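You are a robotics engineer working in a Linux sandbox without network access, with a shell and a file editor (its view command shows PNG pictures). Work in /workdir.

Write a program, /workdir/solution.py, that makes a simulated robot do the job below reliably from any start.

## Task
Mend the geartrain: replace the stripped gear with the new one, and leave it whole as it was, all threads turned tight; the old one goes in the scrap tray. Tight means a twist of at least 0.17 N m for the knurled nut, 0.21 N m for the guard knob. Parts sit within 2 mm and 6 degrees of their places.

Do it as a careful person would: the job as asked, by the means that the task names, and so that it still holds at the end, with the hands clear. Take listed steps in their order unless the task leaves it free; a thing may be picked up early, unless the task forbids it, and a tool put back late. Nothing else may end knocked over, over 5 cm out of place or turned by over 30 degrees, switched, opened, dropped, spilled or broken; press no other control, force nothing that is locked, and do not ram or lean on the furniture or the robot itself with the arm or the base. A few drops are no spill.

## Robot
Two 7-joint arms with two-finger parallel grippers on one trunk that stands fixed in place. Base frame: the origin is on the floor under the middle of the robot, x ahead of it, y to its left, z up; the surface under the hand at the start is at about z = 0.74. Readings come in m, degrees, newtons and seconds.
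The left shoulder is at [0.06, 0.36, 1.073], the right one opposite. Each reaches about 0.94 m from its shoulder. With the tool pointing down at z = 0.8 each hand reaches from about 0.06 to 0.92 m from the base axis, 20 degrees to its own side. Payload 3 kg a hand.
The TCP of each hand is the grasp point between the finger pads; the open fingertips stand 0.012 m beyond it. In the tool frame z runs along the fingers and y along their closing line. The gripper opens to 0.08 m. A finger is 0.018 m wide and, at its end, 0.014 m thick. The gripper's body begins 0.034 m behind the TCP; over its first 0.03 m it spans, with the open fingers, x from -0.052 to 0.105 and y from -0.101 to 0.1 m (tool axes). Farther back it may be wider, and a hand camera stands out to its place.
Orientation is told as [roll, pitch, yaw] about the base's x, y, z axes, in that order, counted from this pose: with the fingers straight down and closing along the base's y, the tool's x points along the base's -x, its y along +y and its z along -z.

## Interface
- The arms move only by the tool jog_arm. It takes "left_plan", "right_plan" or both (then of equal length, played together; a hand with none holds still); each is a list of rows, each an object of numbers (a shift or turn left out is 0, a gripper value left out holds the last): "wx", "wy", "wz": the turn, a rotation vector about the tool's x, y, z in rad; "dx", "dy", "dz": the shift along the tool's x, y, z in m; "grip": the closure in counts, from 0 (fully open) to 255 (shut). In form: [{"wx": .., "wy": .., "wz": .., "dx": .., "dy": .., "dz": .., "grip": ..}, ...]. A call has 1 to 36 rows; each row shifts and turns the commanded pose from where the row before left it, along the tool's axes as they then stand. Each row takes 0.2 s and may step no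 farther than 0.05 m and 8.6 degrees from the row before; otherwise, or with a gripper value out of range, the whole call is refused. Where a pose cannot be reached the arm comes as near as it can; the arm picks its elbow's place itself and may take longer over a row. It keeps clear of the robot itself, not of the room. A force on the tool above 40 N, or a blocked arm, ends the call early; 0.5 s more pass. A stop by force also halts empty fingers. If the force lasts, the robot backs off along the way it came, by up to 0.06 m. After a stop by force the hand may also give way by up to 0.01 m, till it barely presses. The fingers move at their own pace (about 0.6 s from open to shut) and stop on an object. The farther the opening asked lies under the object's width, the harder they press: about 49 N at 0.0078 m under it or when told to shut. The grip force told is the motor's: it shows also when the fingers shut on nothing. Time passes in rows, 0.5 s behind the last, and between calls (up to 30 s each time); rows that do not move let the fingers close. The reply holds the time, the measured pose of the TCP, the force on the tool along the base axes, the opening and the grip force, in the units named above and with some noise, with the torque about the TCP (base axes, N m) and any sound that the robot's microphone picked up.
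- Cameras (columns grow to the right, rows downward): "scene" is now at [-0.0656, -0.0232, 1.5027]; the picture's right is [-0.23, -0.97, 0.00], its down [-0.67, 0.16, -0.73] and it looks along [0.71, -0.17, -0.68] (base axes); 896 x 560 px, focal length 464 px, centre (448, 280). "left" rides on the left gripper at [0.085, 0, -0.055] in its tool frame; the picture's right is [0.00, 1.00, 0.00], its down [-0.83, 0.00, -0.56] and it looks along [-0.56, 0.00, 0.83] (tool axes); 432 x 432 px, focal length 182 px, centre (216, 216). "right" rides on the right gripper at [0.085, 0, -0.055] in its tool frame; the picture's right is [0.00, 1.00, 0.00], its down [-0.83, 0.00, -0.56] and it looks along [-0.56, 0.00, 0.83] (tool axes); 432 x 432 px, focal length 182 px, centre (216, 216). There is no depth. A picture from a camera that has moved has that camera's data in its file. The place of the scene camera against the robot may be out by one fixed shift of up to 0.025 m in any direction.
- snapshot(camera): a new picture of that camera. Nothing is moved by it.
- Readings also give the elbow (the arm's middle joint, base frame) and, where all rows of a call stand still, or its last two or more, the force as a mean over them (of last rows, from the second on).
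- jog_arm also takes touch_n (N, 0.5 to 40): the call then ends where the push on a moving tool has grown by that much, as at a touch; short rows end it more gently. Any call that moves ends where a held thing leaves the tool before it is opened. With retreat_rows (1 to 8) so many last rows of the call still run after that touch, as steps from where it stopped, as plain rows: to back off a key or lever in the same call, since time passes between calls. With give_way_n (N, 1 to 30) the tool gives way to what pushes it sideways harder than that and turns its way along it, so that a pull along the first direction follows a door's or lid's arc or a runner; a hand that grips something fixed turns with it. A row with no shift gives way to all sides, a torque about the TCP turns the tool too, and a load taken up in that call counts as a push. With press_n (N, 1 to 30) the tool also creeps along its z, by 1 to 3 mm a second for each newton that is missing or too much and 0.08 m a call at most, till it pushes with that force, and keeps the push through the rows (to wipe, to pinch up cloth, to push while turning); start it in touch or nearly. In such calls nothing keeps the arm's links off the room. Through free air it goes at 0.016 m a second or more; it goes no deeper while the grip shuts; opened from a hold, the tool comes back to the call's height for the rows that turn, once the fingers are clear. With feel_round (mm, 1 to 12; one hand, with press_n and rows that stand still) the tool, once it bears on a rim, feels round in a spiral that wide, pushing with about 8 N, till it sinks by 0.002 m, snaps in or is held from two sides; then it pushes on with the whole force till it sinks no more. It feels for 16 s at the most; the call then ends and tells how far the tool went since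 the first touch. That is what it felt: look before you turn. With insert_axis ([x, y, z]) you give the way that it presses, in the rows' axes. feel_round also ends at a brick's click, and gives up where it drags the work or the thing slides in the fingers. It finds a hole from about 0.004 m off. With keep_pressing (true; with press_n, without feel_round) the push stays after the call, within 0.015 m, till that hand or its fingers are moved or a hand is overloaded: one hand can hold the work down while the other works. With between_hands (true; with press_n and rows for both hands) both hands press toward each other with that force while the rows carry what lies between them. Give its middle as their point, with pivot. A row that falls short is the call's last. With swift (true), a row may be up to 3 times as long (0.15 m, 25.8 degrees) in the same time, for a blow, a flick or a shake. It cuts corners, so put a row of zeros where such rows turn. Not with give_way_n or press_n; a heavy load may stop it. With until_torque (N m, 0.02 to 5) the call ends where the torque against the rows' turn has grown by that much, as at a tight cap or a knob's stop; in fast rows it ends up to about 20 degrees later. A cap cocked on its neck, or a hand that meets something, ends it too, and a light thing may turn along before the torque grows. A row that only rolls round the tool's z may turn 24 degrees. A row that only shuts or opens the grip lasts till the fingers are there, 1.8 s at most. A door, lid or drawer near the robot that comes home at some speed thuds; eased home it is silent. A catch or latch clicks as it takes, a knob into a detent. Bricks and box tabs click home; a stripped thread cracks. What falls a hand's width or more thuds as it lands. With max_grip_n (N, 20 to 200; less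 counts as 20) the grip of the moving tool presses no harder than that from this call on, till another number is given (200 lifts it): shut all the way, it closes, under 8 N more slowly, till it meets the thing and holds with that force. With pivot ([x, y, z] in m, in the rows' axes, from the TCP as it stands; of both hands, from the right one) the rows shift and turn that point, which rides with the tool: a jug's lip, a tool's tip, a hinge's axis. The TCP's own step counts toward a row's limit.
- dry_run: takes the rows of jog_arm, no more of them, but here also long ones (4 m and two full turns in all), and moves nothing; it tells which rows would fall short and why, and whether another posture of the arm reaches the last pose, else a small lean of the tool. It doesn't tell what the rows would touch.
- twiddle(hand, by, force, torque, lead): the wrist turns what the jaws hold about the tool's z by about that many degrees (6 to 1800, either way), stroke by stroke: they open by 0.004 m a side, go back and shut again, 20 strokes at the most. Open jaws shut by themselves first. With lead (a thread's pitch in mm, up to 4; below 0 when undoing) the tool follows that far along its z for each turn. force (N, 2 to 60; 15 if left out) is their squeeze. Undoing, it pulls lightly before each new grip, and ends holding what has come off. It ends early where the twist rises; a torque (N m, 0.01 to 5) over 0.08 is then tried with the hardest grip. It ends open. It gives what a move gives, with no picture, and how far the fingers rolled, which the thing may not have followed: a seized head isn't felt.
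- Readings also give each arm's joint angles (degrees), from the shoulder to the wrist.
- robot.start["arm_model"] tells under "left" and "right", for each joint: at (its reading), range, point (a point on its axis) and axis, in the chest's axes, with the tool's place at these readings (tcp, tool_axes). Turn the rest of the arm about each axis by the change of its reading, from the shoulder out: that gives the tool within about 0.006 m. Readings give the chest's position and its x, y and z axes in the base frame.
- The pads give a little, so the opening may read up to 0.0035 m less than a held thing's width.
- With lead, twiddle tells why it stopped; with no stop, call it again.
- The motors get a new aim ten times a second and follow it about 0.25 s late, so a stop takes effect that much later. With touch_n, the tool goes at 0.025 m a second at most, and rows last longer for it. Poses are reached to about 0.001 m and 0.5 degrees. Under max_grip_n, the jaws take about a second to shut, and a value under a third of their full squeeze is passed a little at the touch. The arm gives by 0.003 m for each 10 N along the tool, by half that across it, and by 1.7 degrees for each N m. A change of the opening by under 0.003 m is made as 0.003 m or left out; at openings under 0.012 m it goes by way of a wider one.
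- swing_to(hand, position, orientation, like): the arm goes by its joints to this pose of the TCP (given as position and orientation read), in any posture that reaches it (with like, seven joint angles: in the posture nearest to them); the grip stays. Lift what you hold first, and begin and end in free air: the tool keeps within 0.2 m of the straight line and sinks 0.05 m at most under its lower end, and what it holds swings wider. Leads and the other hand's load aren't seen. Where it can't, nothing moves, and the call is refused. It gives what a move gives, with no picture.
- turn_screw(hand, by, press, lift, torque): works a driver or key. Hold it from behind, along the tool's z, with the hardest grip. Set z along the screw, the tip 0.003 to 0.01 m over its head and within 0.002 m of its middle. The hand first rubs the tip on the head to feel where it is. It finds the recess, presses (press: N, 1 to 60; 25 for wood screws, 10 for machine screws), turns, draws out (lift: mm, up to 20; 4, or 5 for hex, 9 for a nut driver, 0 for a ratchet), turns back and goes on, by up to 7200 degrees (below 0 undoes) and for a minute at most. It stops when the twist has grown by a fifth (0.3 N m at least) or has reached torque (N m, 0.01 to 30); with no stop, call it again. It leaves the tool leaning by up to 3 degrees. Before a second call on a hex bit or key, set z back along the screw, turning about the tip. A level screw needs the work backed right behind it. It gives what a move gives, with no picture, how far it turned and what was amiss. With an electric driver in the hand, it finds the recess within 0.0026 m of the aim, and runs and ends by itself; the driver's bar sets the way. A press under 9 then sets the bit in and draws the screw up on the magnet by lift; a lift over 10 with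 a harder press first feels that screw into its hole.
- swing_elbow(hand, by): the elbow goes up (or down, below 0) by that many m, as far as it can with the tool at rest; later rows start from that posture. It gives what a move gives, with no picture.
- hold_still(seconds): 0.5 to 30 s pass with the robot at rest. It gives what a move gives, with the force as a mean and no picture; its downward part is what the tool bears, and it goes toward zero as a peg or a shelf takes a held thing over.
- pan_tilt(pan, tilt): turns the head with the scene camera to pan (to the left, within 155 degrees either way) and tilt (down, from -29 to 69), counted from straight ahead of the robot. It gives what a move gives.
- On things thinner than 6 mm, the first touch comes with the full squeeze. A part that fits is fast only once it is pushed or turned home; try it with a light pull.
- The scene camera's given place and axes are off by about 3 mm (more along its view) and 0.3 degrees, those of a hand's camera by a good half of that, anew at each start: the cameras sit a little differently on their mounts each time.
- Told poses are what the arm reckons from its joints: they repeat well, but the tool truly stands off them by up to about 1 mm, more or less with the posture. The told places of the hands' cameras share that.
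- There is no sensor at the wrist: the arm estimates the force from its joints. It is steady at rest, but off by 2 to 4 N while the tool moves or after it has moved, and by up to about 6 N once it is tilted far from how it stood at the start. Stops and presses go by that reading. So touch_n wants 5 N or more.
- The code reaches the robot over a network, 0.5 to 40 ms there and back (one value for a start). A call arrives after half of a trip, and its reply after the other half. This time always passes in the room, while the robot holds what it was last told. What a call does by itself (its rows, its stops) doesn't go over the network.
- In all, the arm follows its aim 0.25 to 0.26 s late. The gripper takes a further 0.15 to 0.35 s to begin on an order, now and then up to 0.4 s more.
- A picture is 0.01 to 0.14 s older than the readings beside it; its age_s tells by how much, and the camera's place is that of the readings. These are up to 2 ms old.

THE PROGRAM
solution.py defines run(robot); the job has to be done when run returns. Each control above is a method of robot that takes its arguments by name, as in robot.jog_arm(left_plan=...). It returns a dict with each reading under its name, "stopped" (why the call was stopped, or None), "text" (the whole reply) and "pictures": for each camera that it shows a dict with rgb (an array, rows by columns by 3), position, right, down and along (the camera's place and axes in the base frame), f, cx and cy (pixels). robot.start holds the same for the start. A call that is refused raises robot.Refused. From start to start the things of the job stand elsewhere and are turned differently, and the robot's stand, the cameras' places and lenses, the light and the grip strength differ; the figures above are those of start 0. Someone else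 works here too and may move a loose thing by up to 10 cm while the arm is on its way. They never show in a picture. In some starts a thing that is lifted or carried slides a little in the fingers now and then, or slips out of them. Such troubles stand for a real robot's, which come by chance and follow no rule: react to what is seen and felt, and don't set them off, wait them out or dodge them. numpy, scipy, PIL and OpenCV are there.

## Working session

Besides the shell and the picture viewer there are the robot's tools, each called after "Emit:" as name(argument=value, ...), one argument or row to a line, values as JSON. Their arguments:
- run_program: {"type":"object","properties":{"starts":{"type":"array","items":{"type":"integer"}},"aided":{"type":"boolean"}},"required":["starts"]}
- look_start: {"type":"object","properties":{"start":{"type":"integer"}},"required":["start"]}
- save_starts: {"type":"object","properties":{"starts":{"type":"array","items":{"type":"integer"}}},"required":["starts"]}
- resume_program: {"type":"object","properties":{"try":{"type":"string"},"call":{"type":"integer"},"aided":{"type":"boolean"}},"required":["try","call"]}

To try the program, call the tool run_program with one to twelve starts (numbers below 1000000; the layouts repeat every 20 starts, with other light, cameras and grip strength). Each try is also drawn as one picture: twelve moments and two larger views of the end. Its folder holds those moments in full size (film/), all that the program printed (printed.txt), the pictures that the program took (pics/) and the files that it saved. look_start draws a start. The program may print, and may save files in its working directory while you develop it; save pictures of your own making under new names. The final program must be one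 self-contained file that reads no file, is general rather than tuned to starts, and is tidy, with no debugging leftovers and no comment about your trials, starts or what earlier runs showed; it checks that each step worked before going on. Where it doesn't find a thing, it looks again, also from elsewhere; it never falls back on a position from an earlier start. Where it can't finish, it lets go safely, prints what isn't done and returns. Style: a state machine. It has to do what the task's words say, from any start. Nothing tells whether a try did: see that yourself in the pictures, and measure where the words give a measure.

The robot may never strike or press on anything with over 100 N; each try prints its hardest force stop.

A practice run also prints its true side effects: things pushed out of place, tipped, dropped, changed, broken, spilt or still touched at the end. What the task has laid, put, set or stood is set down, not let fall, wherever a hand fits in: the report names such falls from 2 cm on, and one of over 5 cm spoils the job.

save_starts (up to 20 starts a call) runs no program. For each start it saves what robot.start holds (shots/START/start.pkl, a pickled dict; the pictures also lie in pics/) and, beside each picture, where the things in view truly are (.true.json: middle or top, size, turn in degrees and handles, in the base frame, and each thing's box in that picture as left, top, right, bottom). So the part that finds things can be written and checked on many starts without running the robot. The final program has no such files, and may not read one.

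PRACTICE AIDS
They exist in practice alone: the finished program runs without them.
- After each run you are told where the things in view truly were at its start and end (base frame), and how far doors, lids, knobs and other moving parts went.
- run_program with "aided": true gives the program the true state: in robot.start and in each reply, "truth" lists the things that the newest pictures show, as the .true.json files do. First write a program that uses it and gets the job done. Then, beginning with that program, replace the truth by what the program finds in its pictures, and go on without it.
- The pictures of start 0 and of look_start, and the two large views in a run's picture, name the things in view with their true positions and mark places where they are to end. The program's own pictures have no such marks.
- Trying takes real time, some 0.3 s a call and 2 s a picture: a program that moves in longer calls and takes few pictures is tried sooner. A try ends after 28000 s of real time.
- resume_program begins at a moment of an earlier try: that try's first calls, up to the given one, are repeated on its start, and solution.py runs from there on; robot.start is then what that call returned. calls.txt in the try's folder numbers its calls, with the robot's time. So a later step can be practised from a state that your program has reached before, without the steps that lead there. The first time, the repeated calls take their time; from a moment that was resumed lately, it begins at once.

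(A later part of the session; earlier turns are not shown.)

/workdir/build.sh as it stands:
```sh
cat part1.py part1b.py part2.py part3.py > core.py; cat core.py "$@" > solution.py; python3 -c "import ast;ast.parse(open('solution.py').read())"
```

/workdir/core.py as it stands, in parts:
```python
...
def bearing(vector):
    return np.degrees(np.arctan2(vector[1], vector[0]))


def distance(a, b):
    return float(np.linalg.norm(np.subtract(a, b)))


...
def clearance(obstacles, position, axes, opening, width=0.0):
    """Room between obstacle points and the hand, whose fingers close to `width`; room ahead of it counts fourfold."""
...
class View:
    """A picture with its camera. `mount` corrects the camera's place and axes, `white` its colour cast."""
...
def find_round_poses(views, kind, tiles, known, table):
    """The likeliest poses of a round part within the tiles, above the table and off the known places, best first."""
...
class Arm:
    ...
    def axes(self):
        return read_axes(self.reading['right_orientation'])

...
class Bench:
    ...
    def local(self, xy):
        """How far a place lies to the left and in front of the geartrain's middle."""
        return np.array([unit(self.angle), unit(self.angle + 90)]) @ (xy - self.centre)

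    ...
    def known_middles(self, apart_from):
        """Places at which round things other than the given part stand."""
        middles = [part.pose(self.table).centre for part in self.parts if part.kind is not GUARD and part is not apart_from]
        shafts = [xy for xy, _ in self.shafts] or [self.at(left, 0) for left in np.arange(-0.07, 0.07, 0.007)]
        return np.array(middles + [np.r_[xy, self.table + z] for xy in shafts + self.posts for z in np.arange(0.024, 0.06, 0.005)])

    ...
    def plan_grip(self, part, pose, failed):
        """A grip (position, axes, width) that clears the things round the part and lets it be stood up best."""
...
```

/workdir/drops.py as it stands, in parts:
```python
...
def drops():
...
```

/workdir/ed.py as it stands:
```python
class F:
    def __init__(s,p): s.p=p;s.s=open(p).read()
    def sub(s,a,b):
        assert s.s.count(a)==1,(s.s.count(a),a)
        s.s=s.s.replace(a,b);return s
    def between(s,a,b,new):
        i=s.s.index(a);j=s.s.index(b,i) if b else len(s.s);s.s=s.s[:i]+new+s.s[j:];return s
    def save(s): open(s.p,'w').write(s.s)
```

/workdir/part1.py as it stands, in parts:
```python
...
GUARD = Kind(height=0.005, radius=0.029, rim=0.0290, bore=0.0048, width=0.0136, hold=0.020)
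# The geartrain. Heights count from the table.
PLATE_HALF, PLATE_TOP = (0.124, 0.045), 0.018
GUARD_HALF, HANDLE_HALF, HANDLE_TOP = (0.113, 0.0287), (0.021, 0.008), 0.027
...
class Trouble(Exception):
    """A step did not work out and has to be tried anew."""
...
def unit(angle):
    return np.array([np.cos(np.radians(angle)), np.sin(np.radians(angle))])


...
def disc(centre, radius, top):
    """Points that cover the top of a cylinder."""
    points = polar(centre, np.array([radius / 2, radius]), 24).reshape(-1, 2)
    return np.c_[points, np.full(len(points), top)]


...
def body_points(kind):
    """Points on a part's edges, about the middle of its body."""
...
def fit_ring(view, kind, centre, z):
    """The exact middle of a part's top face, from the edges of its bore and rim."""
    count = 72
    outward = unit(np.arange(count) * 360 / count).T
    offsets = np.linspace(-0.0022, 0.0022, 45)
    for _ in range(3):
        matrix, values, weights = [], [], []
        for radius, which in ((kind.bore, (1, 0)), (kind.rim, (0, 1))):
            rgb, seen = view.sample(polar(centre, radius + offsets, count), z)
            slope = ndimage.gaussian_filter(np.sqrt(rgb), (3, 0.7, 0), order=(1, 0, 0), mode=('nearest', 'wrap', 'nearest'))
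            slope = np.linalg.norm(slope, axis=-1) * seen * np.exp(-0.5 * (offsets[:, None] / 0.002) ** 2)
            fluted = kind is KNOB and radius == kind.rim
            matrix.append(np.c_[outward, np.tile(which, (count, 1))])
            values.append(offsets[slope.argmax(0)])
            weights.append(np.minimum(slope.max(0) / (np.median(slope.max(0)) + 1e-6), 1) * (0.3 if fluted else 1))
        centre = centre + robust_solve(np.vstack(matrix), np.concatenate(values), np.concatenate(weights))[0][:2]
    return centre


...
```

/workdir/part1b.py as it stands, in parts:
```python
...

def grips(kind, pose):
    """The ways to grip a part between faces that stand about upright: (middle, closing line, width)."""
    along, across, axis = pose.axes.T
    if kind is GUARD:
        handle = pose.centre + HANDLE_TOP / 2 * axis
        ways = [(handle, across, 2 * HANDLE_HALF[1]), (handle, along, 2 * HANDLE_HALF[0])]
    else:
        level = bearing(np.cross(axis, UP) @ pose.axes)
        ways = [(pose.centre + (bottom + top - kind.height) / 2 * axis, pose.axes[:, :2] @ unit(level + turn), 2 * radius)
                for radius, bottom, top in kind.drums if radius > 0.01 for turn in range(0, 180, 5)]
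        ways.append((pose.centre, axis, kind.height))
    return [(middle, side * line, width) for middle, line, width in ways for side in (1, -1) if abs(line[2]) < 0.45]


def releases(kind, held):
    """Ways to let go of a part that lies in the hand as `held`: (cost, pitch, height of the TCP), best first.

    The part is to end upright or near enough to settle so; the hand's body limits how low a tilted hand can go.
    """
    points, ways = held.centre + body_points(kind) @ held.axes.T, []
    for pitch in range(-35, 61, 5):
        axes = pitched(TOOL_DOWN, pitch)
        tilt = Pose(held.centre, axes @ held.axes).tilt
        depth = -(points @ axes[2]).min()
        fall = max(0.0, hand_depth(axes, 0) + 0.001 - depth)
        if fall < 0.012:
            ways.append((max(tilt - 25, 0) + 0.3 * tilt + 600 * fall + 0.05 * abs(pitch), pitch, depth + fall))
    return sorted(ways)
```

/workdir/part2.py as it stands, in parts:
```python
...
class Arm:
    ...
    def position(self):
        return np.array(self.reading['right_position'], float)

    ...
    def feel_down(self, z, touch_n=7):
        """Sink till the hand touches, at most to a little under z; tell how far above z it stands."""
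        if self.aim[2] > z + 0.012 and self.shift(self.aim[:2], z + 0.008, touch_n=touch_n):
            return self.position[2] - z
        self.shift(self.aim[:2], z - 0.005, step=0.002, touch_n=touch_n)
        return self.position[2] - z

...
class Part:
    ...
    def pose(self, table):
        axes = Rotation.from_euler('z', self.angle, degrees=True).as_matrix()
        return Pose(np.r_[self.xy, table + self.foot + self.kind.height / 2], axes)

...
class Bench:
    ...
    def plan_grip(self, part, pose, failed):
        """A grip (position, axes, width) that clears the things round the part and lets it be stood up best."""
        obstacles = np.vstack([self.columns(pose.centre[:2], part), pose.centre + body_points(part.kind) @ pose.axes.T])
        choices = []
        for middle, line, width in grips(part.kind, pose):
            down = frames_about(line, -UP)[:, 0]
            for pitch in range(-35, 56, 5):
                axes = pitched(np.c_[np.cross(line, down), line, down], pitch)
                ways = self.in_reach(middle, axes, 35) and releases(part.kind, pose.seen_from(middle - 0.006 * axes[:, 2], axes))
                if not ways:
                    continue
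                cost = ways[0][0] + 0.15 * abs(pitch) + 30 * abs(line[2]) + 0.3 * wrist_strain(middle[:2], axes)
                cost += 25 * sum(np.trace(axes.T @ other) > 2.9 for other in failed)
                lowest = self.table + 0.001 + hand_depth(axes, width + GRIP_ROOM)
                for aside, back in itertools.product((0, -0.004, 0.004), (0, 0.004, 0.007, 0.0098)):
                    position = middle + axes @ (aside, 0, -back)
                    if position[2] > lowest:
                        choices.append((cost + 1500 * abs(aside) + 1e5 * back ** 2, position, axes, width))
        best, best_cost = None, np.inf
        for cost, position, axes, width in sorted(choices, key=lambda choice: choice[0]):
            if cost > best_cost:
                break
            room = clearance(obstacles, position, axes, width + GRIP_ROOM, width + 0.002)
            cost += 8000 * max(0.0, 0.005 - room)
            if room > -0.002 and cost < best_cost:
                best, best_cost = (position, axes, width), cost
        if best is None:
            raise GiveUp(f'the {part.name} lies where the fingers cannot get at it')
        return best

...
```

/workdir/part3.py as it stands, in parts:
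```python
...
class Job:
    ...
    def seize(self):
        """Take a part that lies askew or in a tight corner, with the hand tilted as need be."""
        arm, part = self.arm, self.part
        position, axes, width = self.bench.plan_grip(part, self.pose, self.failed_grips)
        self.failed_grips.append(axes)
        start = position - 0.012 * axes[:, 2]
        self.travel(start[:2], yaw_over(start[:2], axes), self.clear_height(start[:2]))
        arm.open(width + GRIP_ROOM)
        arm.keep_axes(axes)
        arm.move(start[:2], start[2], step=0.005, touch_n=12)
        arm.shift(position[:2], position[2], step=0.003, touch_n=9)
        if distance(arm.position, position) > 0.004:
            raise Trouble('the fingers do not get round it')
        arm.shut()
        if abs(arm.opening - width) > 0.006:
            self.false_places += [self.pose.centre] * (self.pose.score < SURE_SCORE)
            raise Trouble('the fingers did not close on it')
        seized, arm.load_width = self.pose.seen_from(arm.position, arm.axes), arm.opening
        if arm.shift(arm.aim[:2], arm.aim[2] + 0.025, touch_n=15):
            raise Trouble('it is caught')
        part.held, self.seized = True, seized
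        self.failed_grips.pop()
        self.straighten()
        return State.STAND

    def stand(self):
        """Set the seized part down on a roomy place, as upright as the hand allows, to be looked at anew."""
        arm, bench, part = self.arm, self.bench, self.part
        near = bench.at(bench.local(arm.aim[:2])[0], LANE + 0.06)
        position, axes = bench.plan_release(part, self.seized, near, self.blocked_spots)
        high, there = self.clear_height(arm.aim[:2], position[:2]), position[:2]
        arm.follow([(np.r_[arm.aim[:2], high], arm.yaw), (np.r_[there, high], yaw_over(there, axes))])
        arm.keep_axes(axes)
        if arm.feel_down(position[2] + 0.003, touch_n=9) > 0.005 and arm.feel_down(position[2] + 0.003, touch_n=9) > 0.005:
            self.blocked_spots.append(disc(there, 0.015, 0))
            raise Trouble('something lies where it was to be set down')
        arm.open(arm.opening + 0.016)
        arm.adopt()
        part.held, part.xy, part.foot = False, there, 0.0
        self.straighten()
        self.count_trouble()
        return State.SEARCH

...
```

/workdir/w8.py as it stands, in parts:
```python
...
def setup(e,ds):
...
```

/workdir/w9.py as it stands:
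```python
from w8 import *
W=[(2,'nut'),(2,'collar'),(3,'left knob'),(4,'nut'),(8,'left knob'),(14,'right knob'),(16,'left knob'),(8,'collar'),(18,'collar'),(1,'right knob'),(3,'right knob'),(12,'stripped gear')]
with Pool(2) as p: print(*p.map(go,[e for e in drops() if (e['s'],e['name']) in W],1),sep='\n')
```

```bash
cd /workdir && cat > w10.py <<'EOF'
from w8 import *
import core
W=[(3,'left knob'),(4,'nut'),(8,'left knob'),(14,'right knob'),(16,'left knob')]
for e in drops():
    if (e['s'],e['name']) not in W: continue
    hs=[one(f) for f in e['high']];ds=[one(f) for f in e['close']];b,part,me=setup(e,hs+ds);kind=part.kind
    views=[View(d['pic'],d['mount'],d['white'],262) for d in ds]
    p=[p for p in find_round_poses(views,kind,me[None],b.known_middles(part),b.table)][0]
    print(e['s'],e['name'],(b.local(p.centre[:2])*1e3).round(),round((p.centre[2]-b.table)*1e3,1),p.axes[:,2].round(2),[(q.name,(b.local(q.xy)*1e3).round().tolist(),round(q.foot*1e3)) for q in b.parts[:-1] if distance(q.xy,me[:2])<.13])
    L=[]
    def cl(o,pos,ax,op,w=0):
        r=clearance(o,pos,ax,op,w);L.append((r,pos,ax,op,w,o));return r
    core.clearance=cl
    try: b.plan_grip(part,p,[])
    except GiveUp: pass
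    core.clearance=clearance
    L.sort(key=lambda l:-l[0]);print(len(L))
    for r,pos,ax,op,w,o in L[:2]:
        k=min(range(len(o)),key=lambda k:clearance(o[k:k+1],pos,ax,op,w))
        print('  ',round(r*1e3,1),'yaw',round(bearing(-ax[:,0])),'p',round(np.degrees(np.arcsin(-ax[2,0]))),'w',round(w*1e3),'hit tool',((o[k]-pos)@ax*1e3).round(),'bench',(b.local(o[k,:2])*1e3).round(),round((o[k,2]-b.table)*1e3))
EOF
export OMP_NUM_THREADS=1; python3 w10.py
```

```text
3 left knob [91. 33.] 25.5 [-0.02  0.11  0.99] [('thrust collar', [6.0, 1.0], 42), ('guard', [-2.0, 1.0], 76), ('knurled nut', [6.0, 1.0], 51), ('stripped gear', [6.0, 1.0], 20)]
10249
   -2.8 yaw 178 p -35 w 30 hit tool [ -8. -21.  11.] bench [112.  39.] 18
   -2.8 yaw 180 p -45 w 30 hit tool [ -8. -16.  10.] bench [106.  39.] 18
4 nut [30. 72.] 12.0 [ 0.07 -1.    0.01] [('thrust collar', [8.0, -0.0], 42), ('guard', [-20.0, 169.0], 1), ('guard knob', [56.0, 80.0], 0), ('stripped gear', [8.0, -0.0], 20)]
810
   -4.9 yaw 94 p 0 w 25 hit tool [  1. -28.  11.] bench [35. 45.] 18
   -4.9 yaw -86 p 0 w 25 hit tool [-1. 28. 11.] bench [35. 45.] 18
8 left knob [95. 67.] 9.1 [-0.02 -0.05 -1.  ] [('thrust collar', [8.0, 3.0], 42), ('guard', [-0.0, 3.0], 76), ('knurled nut', [8.0, 3.0], 51), ('stripped gear', [8.0, 3.0], 20)]
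886
   -8.6 yaw 0 p 5 w 30 hit tool [-43.  16. -38.] bench [113.  32.] 57
   -10.3 yaw -5 p 5 w 30 hit tool [-42.  19. -38.] bench [113.  32.] 57
14 right knob [-101.   61.] 14.8 [-0.37 -0.56 -0.74] [('new gear', [-130.0, 83.0], 0), ('thrust collar', [9.0, 2.0], 42), ('guard', [1.0, 2.0], 74), ('knurled nut', [9.0, 2.0], 50), ('stripped gear', [9.0, 2.0], 20)]
563
   -10.1 yaw 54 p 25 w 30 hit tool [-42. -35. -44.] bench [-112.   30.] 79
   -11.2 yaw 57 p 25 w 30 hit tool [-41. -32. -46.] bench [-112.   30.] 79
16 left knob [103.  25.] 31.9 [ 0.99 -0.14  0.03] [('thrust collar', [7.0, 1.0], 42), ('guard', [-1.0, 1.0], 76), ('knurled nut', [7.0, 1.0], 51), ('stripped gear', [7.0, 1.0], 20)]
3094
   -8.8 yaw -180 p -39 w 30 hit tool [-2. 24.  5.] bench [80. 30.] 39
   -8.8 yaw 172 p -55 w 30 hit tool [-2. 27.  6.] bench [76. 30.] 33
```

```bash
cd /workdir && python3 - <<'EOF'
from ed import F
f=F('part1b.py')
f.between("def grips(","def releases(",'''def grips(kind, pose, facing):
    """The ways to grip a part, as (middle, closing line, width, skew); a skew grip turns the part as the fingers close."""
    along, across, axis = pose.axes.T
    if kind is GUARD:
        handle = pose.centre + HANDLE_TOP / 2 * axis
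        ways = [(handle, across, 2 * HANDLE_HALF[1], 0), (handle, along, 2 * HANDLE_HALF[0], 0)]
    else:
        lines = [np.r_[unit(facing + turn), 0] for turn in range(0, 180, 5)]
        lines += [line for line in unit(np.arange(0, 180, 10)).T @ (along, across) if abs(line[2]) > 0.1]
        ways = []
        for (radius, bottom, top), line in itertools.product([drum for drum in kind.drums if drum[0] > 0.01], lines):
            middle = pose.centre + (bottom + top - kind.height) / 2 * axis
            points = pose.centre + body_points(kind) @ pose.axes.T
            if radius < max(kind.drums)[0]:
                points = points[(points - middle) @ axis > (bottom - top) / 2 + 0.001]
            span, slant = (points - middle) @ line, abs(line @ axis)
            ways.append((middle + (span.max() + span.min()) / 2 * line, line, np.ptp(span), min(slant, np.sqrt(1 - slant ** 2))))
    return [(middle, side * line, *rest) for middle, line, *rest in ways for side in (1, -1) if abs(line[2]) < 0.45]


''')
f.save()
f=F('part2.py')
f.sub("for middle, line, width in grips(part.kind, pose):","for middle, line, width, skew in grips(part.kind, pose, self.facing):")
f.sub("cost += 25 * sum(","cost += 300 * max(0.0, skew - 0.08) + 25 * sum(")
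f.save()
f=F('part1.py')
f.sub("PLATE_HALF, PLATE_TOP = (0.124, 0.045), 0.018","PLATE_HALF, PLATE_TOP = (0.124, 0.045), 0.016")
f.save()
f=F('part3.py')
f.sub("        if abs(arm.opening - width) > 0.006:\n            self.false","        if not 0.005 < arm.opening < width + 0.005:\n            self.false")
f.sub('''        if arm.feel_down(position[2] + 0.003, touch_n=9) > 0.005 and arm.feel_down(position[2] + 0.003, touch_n=9) > 0.005:
            self.blocked_spots.append(disc(there, 0.015, 0))
            raise Trouble('something lies where it was to be set down')
''','''        for _ in range(3):
            if arm.feel_down(position[2] + 0.002, touch_n=9) < 0.003:
                break
''')
f.save()
EOF
sh build.sh; export OMP_NUM_THREADS=1; python3 w9.py
```

```text
1 right knob [-98  62] z15 t90: sus 0/4 ok 0.57 t88 grip p25 r0 w29 1s -> t18 0s
2 nut [19 69] z11 t89: sus 0/9 ok 0.72 t88 grip p-5 r0 w23 1s -> t43 0s
2 collar [ 6 39] z20 t0: sus 0/7 ok 0.77 t7 grip p5 r0 w25 2s -> t5 0s
3 right knob [-60  99] z9 t180: sus 0/8 ok 0.70 t178 grip p20 r0 w28 1s -> t98 0s
3 left knob [91 33] z25 t0: sus 0/11 ok 0.50 t3 grip p30 r0 w29 2s -> t3 0s
4 nut [30 72] z11 t89: sus 0/13 ok 0.65 t89 GIVEUP ngers cannot get at it
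8 left knob [95 67] z9 t180: sus 0/8 ok 0.63 t176 grip p-40 r0 w29 1s -> t109 0s
8 collar [ 9 40] z28 t90: sus 1/11 ok 0.60 t89 grip p-39 r-10 w24 1s -> t24 0s
12 stripped gear [ 7 91] z11 t178: sus 0/14 ok 0.41 t173 grip p25 r0 w52 2s -> t89 0s
14 right knob [-101   63] z16 t137: sus 0/8 ok 0.52 t140 grip p25 r0 w31 1s -> t63 0s
16 left knob [104  25] z31 t90: sus 1/12 ok 0.51 t87 grip p-45 r0 w30 2s -> t75 0s
18 collar [ 5 38] z28 t90: sus 0/11 ok 0.57 t89 grip p-14 r-20 w24 1s -> t49 0s
```

```bash
cd /workdir && ls && wc -l part*.py core.py solution.py && cat build.sh && cat dev.py && cat collect.py
```

```text
aided1.py
bak
build.sh
collect.py
core.py
dev.py
drops.py
ed.py
ex1.py
ex2.py
ex3.py
ex4.py
ex5.py
ex6.py
ex7.py
ex8.py
hist.py
ids.py
keep_v1.py
lg.sh
lib0.py
lib1.py
mont.py
mounts.pkl
obs.pkl
part1.py
part1b.py
part2.py
part3.py
pics
pk.py
pm.py
pose.py
probe.py
runs
shots
sl.py
solution.py
start0
t1.py
t2.py
t3.py
t4.py
t5.py
t6.py
u1.py
u2.py
u3.py
u4.py
u5.py
u6.py
u7.py
u8.py
v0.py
v1.py
view
w1.py
w10.py
w2.py
w3.py
w4.py
w5.pkl
w5.py
w6.py
w7.py
w8.py
w9.py
   391 part1.py
   184 part1b.py
   434 part2.py
   736 part3.py
  1745 core.py
  1745 solution.py
  5235 total
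cat part1.py part1b.py part2.py part3.py > core.py; cat core.py "$@" > solution.py; python3 -c "import ast;ast.parse(open('solution.py').read())"


# ======================= DEV HOOKS =======================
import pickle, sys, traceback
_LOG = open('log.txt', 'w')
def log(*a): print(*a, file=_LOG, flush=True)
def _who(n=4):
    f = sys._getframe(2); out = []
    while f and len(out) < n:
        if f.f_code.co_name not in ('play', 'picture', 'look', 'run', '<lambda>', 'follow', '_w', '<module>', '_run_code', '<listcomp>'): out.append(f.f_code.co_name)
        f = f.f_back
    return '<'.join(out[:n])
class _Robot:
    def __init__(s, r): s.r = r; s.start = r.start; s.Refused = r.Refused; s.k = 0; s.job = None; s.n = 0
    def __getattr__(s, name):
        def call(**k):
            l = getattr(s.r, name)(**k); s.n += 1
            if name == 'hold_still': return l
            if name == 'snapshot':
                s.last_truth = l.get('truth'); s.k += 1; j = s.job; l = {**j.arm.reading, **l}; tag = getattr(j, 'tag', None) or _who(3).replace('<', '-')
                pic = dict(l['pictures'][k['camera']])
                if k['camera'] == 'right':
                    c = j.arm.camera @ j.arm.axes.T; pic.update(position=j.arm.position + c[0], right=c[1], down=c[2], along=c[3])
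                pic['rgb'] = cv2.imencode('.png', np.asarray(pic['rgb']))[1].tobytes()
                pickle.dump(dict(pic=pic, truth=l.get('truth'), p=np.array(l['right_position']), R=read_axes(l['right_orientation']), w=l['right_gripper_width'], mount=j.mount, white=j.white,
                                 part=j.part and dict(name=j.part.name, xy=j.part.xy, foot=j.part.foot, angle=j.part.angle, held=j.part.held), table=j.bench and j.bench.table), open('%03d_%s.pkl' % (s.k, tag), 'wb'))
                log(s.n, 'PIC', s.k, tag, 't', l['time'])
                if l.get('truth') and j.part:
                    key = {KNOB: 'guard knob', NUT: 'knurled nut', COLLAR: 'thrust collar', GUARD: 'gear guard', GEAR: j.part.name}[j.part.kind]
                    t = [x for x in l['truth'] if x['name'] == key]
                    if t:
                        t = min(t, key=lambda x: distance(x['centre'], l['right_position'])); log('     TRUE', key, t['centre'], t['yaw'], t['tilt'])
                return l
            ex = [x for x in l['text'].split('\n') if not x.startswith(('left', 'right', 'time', 'chest', 'head', 'stop'))]
            st = (l['stopped'] or '').replace('the force on the tool ', '').replace(' (right hand)', '')[:75]
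            log(s.n, _who(3), 't', l['time'], 'p', l['right_position'], 'o', l['right_orientation'], 'F', l['right_wrist_force'], 'Tz', l['right_ft_torque'][2], 'w', l['right_gripper_width'], 'g', l['right_grip_force'],
                {a: b for a, b in k.items() if 'plan' not in a} or '', st, ex or '')
            return l
        return call
def _trace(cls, name):
    f = getattr(cls, name)
    def _w(*a, **k):
        r = f(*a, **k); log('   >', name, np.round(r, 4).tolist() if isinstance(r, np.ndarray) else str(r)[:150]); return r
    setattr(cls, name, _w)
for _n in ('seen_in_hand', 'spot_part', 'ring_near', 'after', 'sits_home', 'stands_twist', 'note_tray'): _trace(Job, _n)
for _n in ('best_yaw', 'free_spot'): _trace(Bench, _n) if _n == 'free_spot' else None
def _state(name):
    f = getattr(Job, name)
    def _w(self):
        log('== STATE', name, self.part and self.part.name)
        r = f(self)
        if name == 'measure': log('   table', self.bench.table, 'mount', self.mount.round(4), 'posts', np.round(self.bench.posts, 4).tolist(), 'tray', self.bench.tray)
        if name == 'identify': log('   shaft', self.named('nut').home.round(4), self.bench.shafts)
        if name == 'map': np.savez_compressed('map.npz', bare=self.bench.bare, seen=self.bench.seen, clutter=self.bench.clutter, centre=self.bench.centre)
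        return r
    setattr(Job, name, _w)
for _s in State:
    if _s is not State.DONE: _state(_s.name.lower())
def run(robot):
    r = _Robot(robot); j = Job(r); r.job = j
    try: j.run()
    except Exception: print(traceback.format_exc()[-500:]); log(traceback.format_exc())

# ======================= DROP DATA =======================
def _collect(j):
    rng = np.random.default_rng(int(abs(j.robot.start['right_position'][0]) * 1e6 + j.robot.start['pictures']['right']['rgb'].sum()))
    def upto(states):
        while j.state not in states: j.state = getattr(j, j.state.name.lower())()
    def drop(name):
        arm, bench, part = j.arm, j.bench, j.part
        reach = {KNOB: (0.008, 0.055), NUT: (0.005, 0.05), COLLAR: (0.005, 0.05), GEAR: (0.008, 0.065), GUARD: (0.006, 0.07)}[part.kind]
        v = rng.uniform(*reach); xy = part.home + v * unit(bench.angle + 90)
        j.travel(xy, arm.yaw if part.kind is not GUARD else bench.angle)
        arm.load_width = None; arm.play([grip_row(part.kind.width + 0.02), row(), row()]); part.held = False
        arm.shift(arm.aim[:2], max(arm.aim[2] + 0.02, bench.table + 0.15), step=0.015); arm.open(0.08)
        part.xy, part.foot = bench.at(0.3, 0.3), 0.0
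        j.tag = 'high_' + name.replace(' ', '')
        low, high = wrist_range(xy)
        for yaw in (high, (low + high) / 2, low):
            j.travel(xy, yaw, bench.table + 0.2); j.look()
        key = {KNOB: 'guard knob', NUT: 'knurled nut', COLLAR: 'thrust collar', GUARD: 'gear guard', GEAR: name}[part.kind]
        t = [x for x in j.robot.last_truth if x['name'] == key and not any(distance(x['centre'], o) < 0.004 for o in j.seen_before)
             and not (part.kind in (NUT, COLLAR) and any(distance(x['centre'][:2], s[0]) < 0.003 for s in bench.shafts))
             and not (name == 'right knob' and distance(x['centre'][:2], bench.posts[1]) < 0.003)]
        if not t: print(name, 'v %.3f' % v, 'not in view'); j.tag = None; return
        t = t[0]; j.seen_before.append(t['centre']); c = np.array(t['centre'])
        print(name, 'v %.0f' % (v * 1e3), '->', (bench.local(c[:2]) * 1e3).round().astype(int).tolist(), 'z %.0f' % ((c[2] - 0.74) * 1e3), 'tilt', t['tilt'])
        log('DROP', name, t)
        place = c[:2] + rng.uniform(-0.01, 0.01, 2); j.tag = 'close_' + name.replace(' ', ''); part.xy = place; part.foot = max(0, c[2] - 0.74 + 0.015 - part.kind.height)
        low, high = wrist_range(place)
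        on_train = inside(place, bench.centre, bench.angle, np.add(PLATE_HALF, 0.02))
        for yaw in np.linspace(low, high, 4):
            j.travel(place - 0.02 * unit(yaw), yaw, bench.table + (0.15 if part.kind is GUARD else 0.125 if on_train else 0.075)); j.look()
        part.xy = c[:2]; j.tag = None
    j.state, j.seen_before = State.SURVEY, []
    for name in ('right knob', 'left knob', 'guard', 'nut', 'collar', 'stripped gear', 'new gear', 'guard'):
        try:
            j.errands = [(name, State.PARK)] * 2; j.part = None
            if j.state is not State.SURVEY: j.state = State.NEXT
            upto((State.PARK,))
            if name == 'guard' and not j.named('nut'): j.park()
            else: drop(name)
        except Trouble as e:
            print(name, 'trouble', e); j.tag = None; j.arm.adopt(); j.arm.load_width = None
            if j.part: j.part.held = False
            j.arm.open(0.06); j.arm.shift(j.arm.aim[:2], 0.9); j.state = State.NEXT
def run(robot):
    r = _Robot(robot); j = Job(r); r.job = j
    try: _collect(j)
    except Exception: print(traceback.format_exc()[-400:]); log(traceback.format_exc())
```

```bash
cd /workdir && cat part1.py
```

```text
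"""Mend the geartrain: take it apart, swap the stripped gear for the new one, and screw it together again.

The right hand does the work, guided by its own camera. A state machine takes each part through one errand
(park it, scrap it or fit it) and goes back to looking for the part whenever it is not where it should be.
Lengths are in metres and angles in degrees.
"""
import itertools
from dataclasses import dataclass
from enum import Enum, auto

import cv2
import numpy as np
from scipy import ndimage, optimize
from scipy.spatial.transform import Rotation


@dataclass(frozen=True)
class Kind:
    """Shape of a part. Its top face is a ring from bore to rim; it is gripped with the TCP `hold` above its foot.

    A round part is a stack of drums (radius, bottom, top).
    """
    height: float
    radius: float
    rim: float
    bore: float
    width: float
    hold: float
    drums: tuple = ()


KNOB = Kind(height=0.019, radius=0.015, rim=0.0128, bore=0.0041, width=0.0288, hold=0.015,
            drums=((0.009, 0, 0.006), (0.0142, 0.006, 0.018)))
NUT = Kind(height=0.013, radius=0.012, rim=0.0111, bore=0.0043, width=0.0217, hold=0.014, drums=((0.0113, 0, 0.013),))
COLLAR = Kind(height=0.008, radius=0.012, rim=0.0120, bore=0.0043, width=0.0229, hold=0.0138, drums=((0.012, 0, 0.008),))
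GEAR = Kind(height=0.022, radius=0.028, rim=0.0128, bore=0.0069, width=0.0253, hold=0.025,
            drums=((0.026, 0, 0.010), (0.0128, 0.010, 0.022)))
GUARD = Kind(height=0.005, radius=0.029, rim=0.0290, bore=0.0048, width=0.0136, hold=0.020)

# The geartrain. Heights count from the table.
PLATE_HALF, PLATE_TOP = (0.124, 0.045), 0.016
GUARD_HALF, HANDLE_HALF, HANDLE_TOP = (0.113, 0.0287), (0.021, 0.008), 0.027
POST_OFFSET, POST_TOP, SHAFT_TOP = 0.096, 0.091, 0.061
SEAT = {GEAR: 0.020, COLLAR: 0.042, NUT: 0.050, GUARD: 0.075, KNOB: 0.080}
TEETH, TEETH_TOP, PITCH_RADIUS_PER_TOOTH = 26, 0.010, 0.001
THREAD_PITCH, THREAD_LENGTH = 0.00125, 0.0075
TRAY_HALF, TRAY_TOP, TRAY_FLOOR = (0.06, 0.05), 0.028, 0.004

# Parts are carried along a lane in front of the geartrain, and parked in a row in front of that.
LANE, PARKING_ROW = 0.08, 0.165

# A lost part is looked for in cubes of the size TILE, and taken with the fingers GRIP_ROOM wider than it is.
TILE, GRIP_ROOM = 0.021, 0.014

# The robot.
TABLE_GUESS = 0.74
SHOULDER, SHOULDER_HEIGHT = np.array([0.06, -0.36]), 1.073
REACH, WRIST_LENGTH = 0.79, 0.23
LEFT_HAND_REST = (0.42, 0.42, 1.12)
UP, TOOL_DOWN = np.array([0.0, 0.0, 1.0]), np.diag([-1.0, 1.0, -1.0])
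FINGER_TIP, PALM, FULL_OPENING = 0.0124, 0.034, 0.08
CAMERA_AXES = ('right', 'down', 'along')
ROWS_ABOVE_FINGERS, ROWS_ABOVE_PALM = 262, 362


class Trouble(Exception):
    """A step did not work out and has to be tried anew."""


class Dropped(Trouble):
    """The part left the fingers."""


class GiveUp(Exception):
    """The job cannot be finished."""


# ---------------------------------------------------------------------------------------------- geometry

def unit(angle):
    return np.array([np.cos(np.radians(angle)), np.sin(np.radians(angle))])


def bearing(vector):
    return np.degrees(np.arctan2(vector[1], vector[0]))


def distance(a, b):
    return float(np.linalg.norm(np.subtract(a, b)))


def wrap(angle, period=360.0):
    return (angle + period / 2) % period - period / 2


def placed(local, centre, angle):
    """Points of a frame that stands at `centre`, turned by `angle`."""
    return np.asarray(centre) + np.asarray(local) @ np.array([unit(angle), unit(angle + 90)])


def grid(centre, half, step):
    ticks = np.arange(-round(half / step), round(half / step) + 1) * step
    return np.dstack(np.meshgrid(centre[0] + ticks, centre[1] + ticks, indexing='ij'))


def polar(centre, radii, count=72):
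    return np.asarray(centre) + np.multiply.outer(radii, unit(np.arange(count) * 360 / count).T)


def cube(half, step):
    ticks = np.arange(-round(half / step), round(half / step) + 1) * step
    return np.stack(np.meshgrid(ticks, ticks, ticks), -1).reshape(-1, 3)


def sphere(count):
    """Directions spread evenly, from straight up to straight down."""
    z = 1 - (2 * np.arange(count) + 1) / count
    return np.c_[np.sqrt(1 - z ** 2)[:, None] * unit(137.508 * np.arange(count)).T, z]


def normalised(vectors):
    return vectors / np.linalg.norm(vectors, axis=-1, keepdims=True)


def frames_about(axes, toward):
    """Rotations whose z axes are the given ones, with x as near to `toward` as can be."""
    across = normalised(np.cross(axes, np.add(toward, 1e-6)))
    return np.stack([np.cross(across, axes), across, axes], -1)


def slab(centre, angle, half, top):
    """Points that cover the top of a box."""
    along, across = (np.linspace(-h, h, int(h / 0.003) + 2) for h in half)
    points = placed(np.dstack(np.meshgrid(along, across)).reshape(-1, 2), centre, angle)
    return np.c_[points, np.full(len(points), top)]


def disc(centre, radius, top):
    """Points that cover the top of a cylinder."""
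    points = polar(centre, np.array([radius / 2, radius]), 24).reshape(-1, 2)
    return np.c_[points, np.full(len(points), top)]


def wrist_range(xy):
    """The yaws that the wrist takes with ease over a place."""
    outward = bearing(xy - SHOULDER)
    return outward - 80, outward + 140


def lean_at(xy):
    """How far (rad) the tool has to lean outward to reach a place."""
    return float(np.clip((distance(xy, SHOULDER) - REACH) / 0.19, 0, 0.6))


def tool_axes(xy, yaw):
    lean = Rotation.from_rotvec(np.r_[lean_at(xy) * unit(bearing(xy - SHOULDER) - 90), 0.0])
    return (lean * Rotation.from_euler('z', yaw, degrees=True)).as_matrix() @ TOOL_DOWN


def pitched(axes, angle):
    """Tool axes turned about the closing line; above 0 the side without the camera goes down."""
    return axes @ Rotation.from_euler('y', angle, degrees=True).as_matrix()


def yaw_over(xy, axes):
    middle = np.mean(wrist_range(xy))
    return middle + wrap(bearing(-axes[:, 0]) - middle)


def wrist_strain(xy, axes):
    """How far a pose turns the wrist beyond its easy range."""
    return abs(yaw_over(xy, axes) - np.clip(yaw_over(xy, axes), *wrist_range(xy)))


def hand_depth(axes, opening):
    """How far the hand reaches below its TCP, with a margin under its body."""
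    boxes = np.array([(0.009, opening / 2 + 0.014, FINGER_TIP), (0.052, 0.101, 0.004 - PALM), (0.105, 0.022, 0.004 - PALM)])
    corners = np.vstack([boxes * (1, side, 1) for side in (1, -1)] + [boxes[:2] * (-1, side, 1) for side in (1, -1)])
    return -(corners @ axes[2]).min()


def clearance(obstacles, position, axes, opening, width=0.0):
    """Room between obstacle points and the hand, whose fingers close to `width`; room ahead of it counts fourfold."""
    x, y, z = ((obstacles - position) @ axes).T
    thickness = np.interp(z, (-PALM, FINGER_TIP), (0.026, 0.014))
    fingers = np.max([abs(x) - 0.0105, abs(y) - opening / 2 - thickness, 4 * (z - FINGER_TIP)], axis=0)
    fingers[abs(y) < width / 2] = np.inf
    palm = np.max([abs(x) - 0.052, abs(y) - 0.101, 4 * (z + PALM)], axis=0)
    camera = np.max([-x, x - 0.105, abs(y) - 0.022, 4 * (z + PALM)], axis=0)
    return min(fingers.min(), palm.min(), camera.min())


def body_points(kind):
    """Points on a part's edges, about the middle of its body."""
    if kind is GUARD:
        faces = [slab((0, 0), 0, half, z) for half, z in ((GUARD_HALF, 0), (GUARD_HALF, GUARD.height), (HANDLE_HALF, HANDLE_TOP))]
    else:
        faces = [disc((0, 0), radius, z) for radius, *ends in kind.drums for z in ends]
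    return np.vstack(faces) - kind.height / 2 * UP


def robust_solve(matrix, values, weights, scale=0.0003):
    """Weighted least squares that discounts outliers; gives the solution and the residuals."""
    trust = weights
    for _ in range(6):
        solution = np.linalg.lstsq(matrix * trust[:, None], values * trust, rcond=None)[0]
        residuals = matrix @ solution - values
        trust = weights / np.hypot(1, residuals / scale)
    return solution, residuals


# ------------------------------------------------------------------------------------------------ vision

class View:
    """A picture with its camera. `mount` corrects the camera's place and axes, `white` its colour cast."""

    def __init__(self, picture, mount=np.zeros(6), white=np.ones(3), rows=None):
        axes = np.array([picture[key] for key in CAMERA_AXES], float)
        self.picture = picture
        self.position = np.array(picture['position'], float) + mount[:3] @ axes
        self.axes = Rotation.from_rotvec(mount[3:]).as_matrix() @ axes
        self.focal = picture['f']
        self.middle = np.array([picture['cx'], picture['cy']]) - 0.5
        self.white = white
        self.rows = rows or len(picture['rgb'])

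    def pixel(self, points):
        ahead = (np.asarray(points) - self.position) @ self.axes.T
        return self.focal * ahead[..., :2] / np.maximum(ahead[..., 2:], 1e-3) + self.middle

    def on_level(self, pixel, z):
        ray = np.r_[(pixel - self.middle) / self.focal, 1.0] @ self.axes
        return self.position[:2] + ray[:2] * (z - self.position[2]) / ray[2]

    def sample(self, xy, z):
        """Colours at a 2-D array of places on the level z, and which of them the picture shows."""
        rgb = np.asarray(self.picture['rgb'], np.float32)
        pixels = self.pixel(np.dstack([xy, np.full(xy.shape[:2], z)])).astype(np.float32)
        seen = ((pixels >= 1) & (pixels < (rgb.shape[1] - 2, self.rows - 2))).all(-1)
        colours = cv2.remap(rgb, pixels.clip(-10, 2000), None, cv2.INTER_CUBIC, borderMode=cv2.BORDER_REPLICATE)
        return (colours.clip(0, 255) / self.white).astype(np.float32), seen

    def colour(self, centre, radii, z):
        return np.median(self.sample(polar(centre, np.array(radii)), z)[0].reshape(-1, 3), axis=0)


def redness(rgb):
    return np.log((rgb[..., 0] + 10) / (rgb[..., 1] + 10))


def yellowness(rgb):
    return np.log((np.minimum(rgb[..., 0], rgb[..., 1]) + 10) / (rgb[..., 2] + 10))


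def blobs(mask, xy):
    """The connected patches of a mask as arrays of places, largest first."""
    labels, _ = ndimage.label(ndimage.binary_opening(mask))
    sizes = np.bincount(labels.ravel())[1:]
    return [xy[labels == k + 1] for k in np.argsort(-sizes)[:5]]


def bounding_box(points):
    """Centre, direction of the long side, and half sizes of the smallest rectangle round the points."""
    centre, size, angle = cv2.minAreaRect((points * 1000).astype(np.float32))
    return np.array(centre) / 1000, wrap(angle + 90 * (size[0] < size[1]), 180), np.sort(size)[::-1] / 2000


def balanced(view, centre, half, z):
    """The colour cast of a camera, taking the table round `centre` for grey."""
    rgb, seen = view.sample(grid(centre, half, 0.005), z)
    typical = np.exp(np.median(np.log(rgb[seen] + 1) - np.log(rgb[seen] + 1).mean(-1, keepdims=True), axis=0))
    return view.white * typical


def geartrain_guesses(view, table):
    """Middles of the green and yellow patches on the table that are about as large as the geartrain."""
    step = 0.004
    xy = grid((0.65, -0.1), 0.55, step)
    rgb, seen = view.sample(xy, table + 0.04)
    green = (redness(rgb) < -0.2) & (rgb[..., 1] > rgb[..., 2])
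    olive = (yellowness(rgb) > 0.45) & (redness(rgb) < 0.25)
    patches = blobs(ndimage.binary_closing((green | olive) & seen & (xy[..., 0] > 0.3), iterations=2), xy)
    return [bounding_box(patch)[0] for patch in patches if 0.006 < len(patch) * step ** 2 < 0.08]


def find_rings(view, kind, centre, z, reach, least=0.3):
    """Places within reach where the level z shows the two circles of a part's top face, as (score, xy), best first."""
    step = 0.0006 if reach < 0.05 else 0.0008
    xy = grid(centre, reach + kind.rim + 0.004, step)
    rgb, seen = view.sample(xy, z)
    gx, gy = np.gradient(cv2.GaussianBlur(np.log(rgb + 15), (0, 0), 0.0005 / step), step * 1000, axis=(0, 1))
    energy = (gx ** 2 + gy ** 2).sum(-1)
    scale = seen / (energy + 0.0027)
    offset = grid((0, 0), kind.rim + 0.003, step)
    radius, angle = np.hypot(offset[..., 0], offset[..., 1]), np.arctan2(offset[..., 1], offset[..., 0])

    def band(middle, width):
        weights = np.exp(-0.5 * ((radius - middle) / width) ** 2)
        return weights / weights.sum()

    def gather(field, kernel):
        return cv2.filter2D((field * scale).astype(np.float32), -1, kernel.astype(np.float32))

    circles = (band(kind.bore, 0.0005) + band(kind.rim, 0.0006)) / 2
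    face = band((kind.bore + kind.rim) / 2, (kind.rim - kind.bore) / 10)
    score = (gather((gx ** 2 - gy ** 2).sum(-1), circles * np.cos(2 * angle))
             + gather(2 * (gx * gy).sum(-1), circles * np.sin(2 * angle)) - gather(energy, face) / 4)
    peaks = (score == cv2.dilate(score, np.ones((13, 13), np.uint8))) & (score > least)
    peaks &= np.linalg.norm(xy - centre, axis=-1) < reach
    return sorted(zip(score[peaks].tolist(), xy[peaks]), key=lambda peak: -peak[0])[:12]


def fit_ring(view, kind, centre, z):
    """The exact middle of a part's top face, from the edges of its bore and rim."""
    count = 72
    outward = unit(np.arange(count) * 360 / count).T
    offsets = np.linspace(-0.0022, 0.0022, 45)
    for _ in range(3):
        matrix, values, weights = [], [], []
        for radius, which in ((kind.bore, (1, 0)), (kind.rim, (0, 1))):
            rgb, seen = view.sample(polar(centre, radius + offsets, count), z)
            slope = ndimage.gaussian_filter(np.sqrt(rgb), (3, 0.7, 0), order=(1, 0, 0), mode=('nearest', 'wrap', 'nearest'))
            slope = np.linalg.norm(slope, axis=-1) * seen * np.exp(-0.5 * (offsets[:, None] / 0.002) ** 2)
            fluted = kind is KNOB and radius == kind.rim
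            matrix.append(np.c_[outward, np.tile(which, (count, 1))])
            values.append(offsets[slope.argmax(0)])
            weights.append(np.minimum(slope.max(0) / (np.median(slope.max(0)) + 1e-6), 1) * (0.3 if fluted else 1))
        centre = centre + robust_solve(np.vstack(matrix), np.concatenate(values), np.concatenate(weights))[0][:2]
    return centre


def find_teeth(view, centre, z, count):
    """Direction of a tooth, and how plainly (0 to 1) a gear with that many teeth shows."""
    samples = 10 * count
    radii = count * PITCH_RADIUS_PER_TOOTH + np.array([-0.0045, -0.0035, -0.0008, 0, 0.0008])
    rgb, seen = view.sample(polar(centre, radii, samples), z)
    rgb = np.log(rgb + 15)
    face = ndimage.uniform_filter1d(rgb[:2].mean(0), 10, axis=0, mode='wrap')
    gaps = np.linalg.norm(rgb[2:].mean(0) - face, axis=-1)
    gaps -= ndimage.uniform_filter1d(gaps, 10, mode='wrap')
    gaps *= seen.all(0) / np.sqrt(ndimage.uniform_filter1d(gaps ** 2, 20, mode='wrap').clip(0) + 0.0004)
    wave = -np.sqrt(2) * np.mean(gaps * np.exp(2j * np.pi * count * np.arange(samples) / samples))
    return np.degrees(np.angle(wave)) / count, abs(wave)


def fit_guard(view, centre, angle, z):
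    """Middle, direction and excess half width of the guard, from its long edges and the hole nearest the camera."""
    side = 1 if (view.position[:2] - centre) @ unit(angle) > 0 else -1
    along = side * np.linspace(0.015, 0.095, 24)
    ring = unit(np.arange(24) * 15).T
    points = np.vstack([np.c_[along, np.full(24, GUARD_HALF[1])], np.c_[along, np.full(24, -GUARD_HALF[1])],
                        (side * POST_OFFSET, 0) + GUARD.bore * ring])
    normals = np.vstack([np.tile((0, 1), (24, 1)), np.tile((0, -1), (24, 1)), -ring])
    hole = np.arange(72) >= 48
    matrix = np.c_[normals, points[:, 0] * normals[:, 1] - points[:, 1] * normals[:, 0], ~hole, hole]
    for span in (0.006, 0.004, 0.003, 0.003):
        offsets = np.arange(-span, span, 0.0001)
        rgb, seen = view.sample(placed(points + np.multiply.outer(offsets, normals), centre, angle), z)
        fall = -ndimage.gaussian_filter1d(yellowness(rgb), 4, axis=0, order=1) * seen
        plain = fall.max(0) > 0.006
        shift, residuals = robust_solve(matrix, offsets[fall.argmax(0)], plain + 1e-3, span / 8)
        centre, angle = placed(shift[:2], centre, angle), angle + np.degrees(shift[2])
    agreed = plain & (abs(residuals) < 0.0007)
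    if agreed[hole].mean() < 0.6 or min(agreed[:24].mean(), agreed[24:48].mean()) < 0.5:
        return None
    return centre, angle, shift[3]


def find_box(view, tint, least, half, centre, z, tolerance):
    """Middle and direction of a coloured rectangle of known size on the level z, or None."""
    xy = grid(centre, 0.3, 0.0015)
    rgb, seen = view.sample(xy, z)
    for patch in blobs((tint(rgb) > least) & seen, xy):
        middle, angle, size = bounding_box(patch)
        if np.all(abs(size - half) < tolerance) and len(patch) * 0.0015 ** 2 > 2 * half[0] * half[1]:
            return middle, angle
    return None


def large_patches(mask, least):
    labels, _ = ndimage.label(mask)
    return mask & (np.bincount(labels.ravel())[labels] >= least)


def bare_table(view, xy, z):
    """Which places show smooth, grey table top, and which the picture shows at all."""
    rgb, seen = view.sample(xy, z)
    log = cv2.GaussianBlur(np.log(rgb + 15), (0, 0), 1.0)
    rough = np.linalg.norm(np.gradient(log, axis=(0, 1)), axis=(0, 3)) > 0.045
    tinted = np.ptp(cv2.GaussianBlur(log, (0, 0), 1.5), axis=-1) > 0.09
    return seen & ~rough & ~tinted, seen
```

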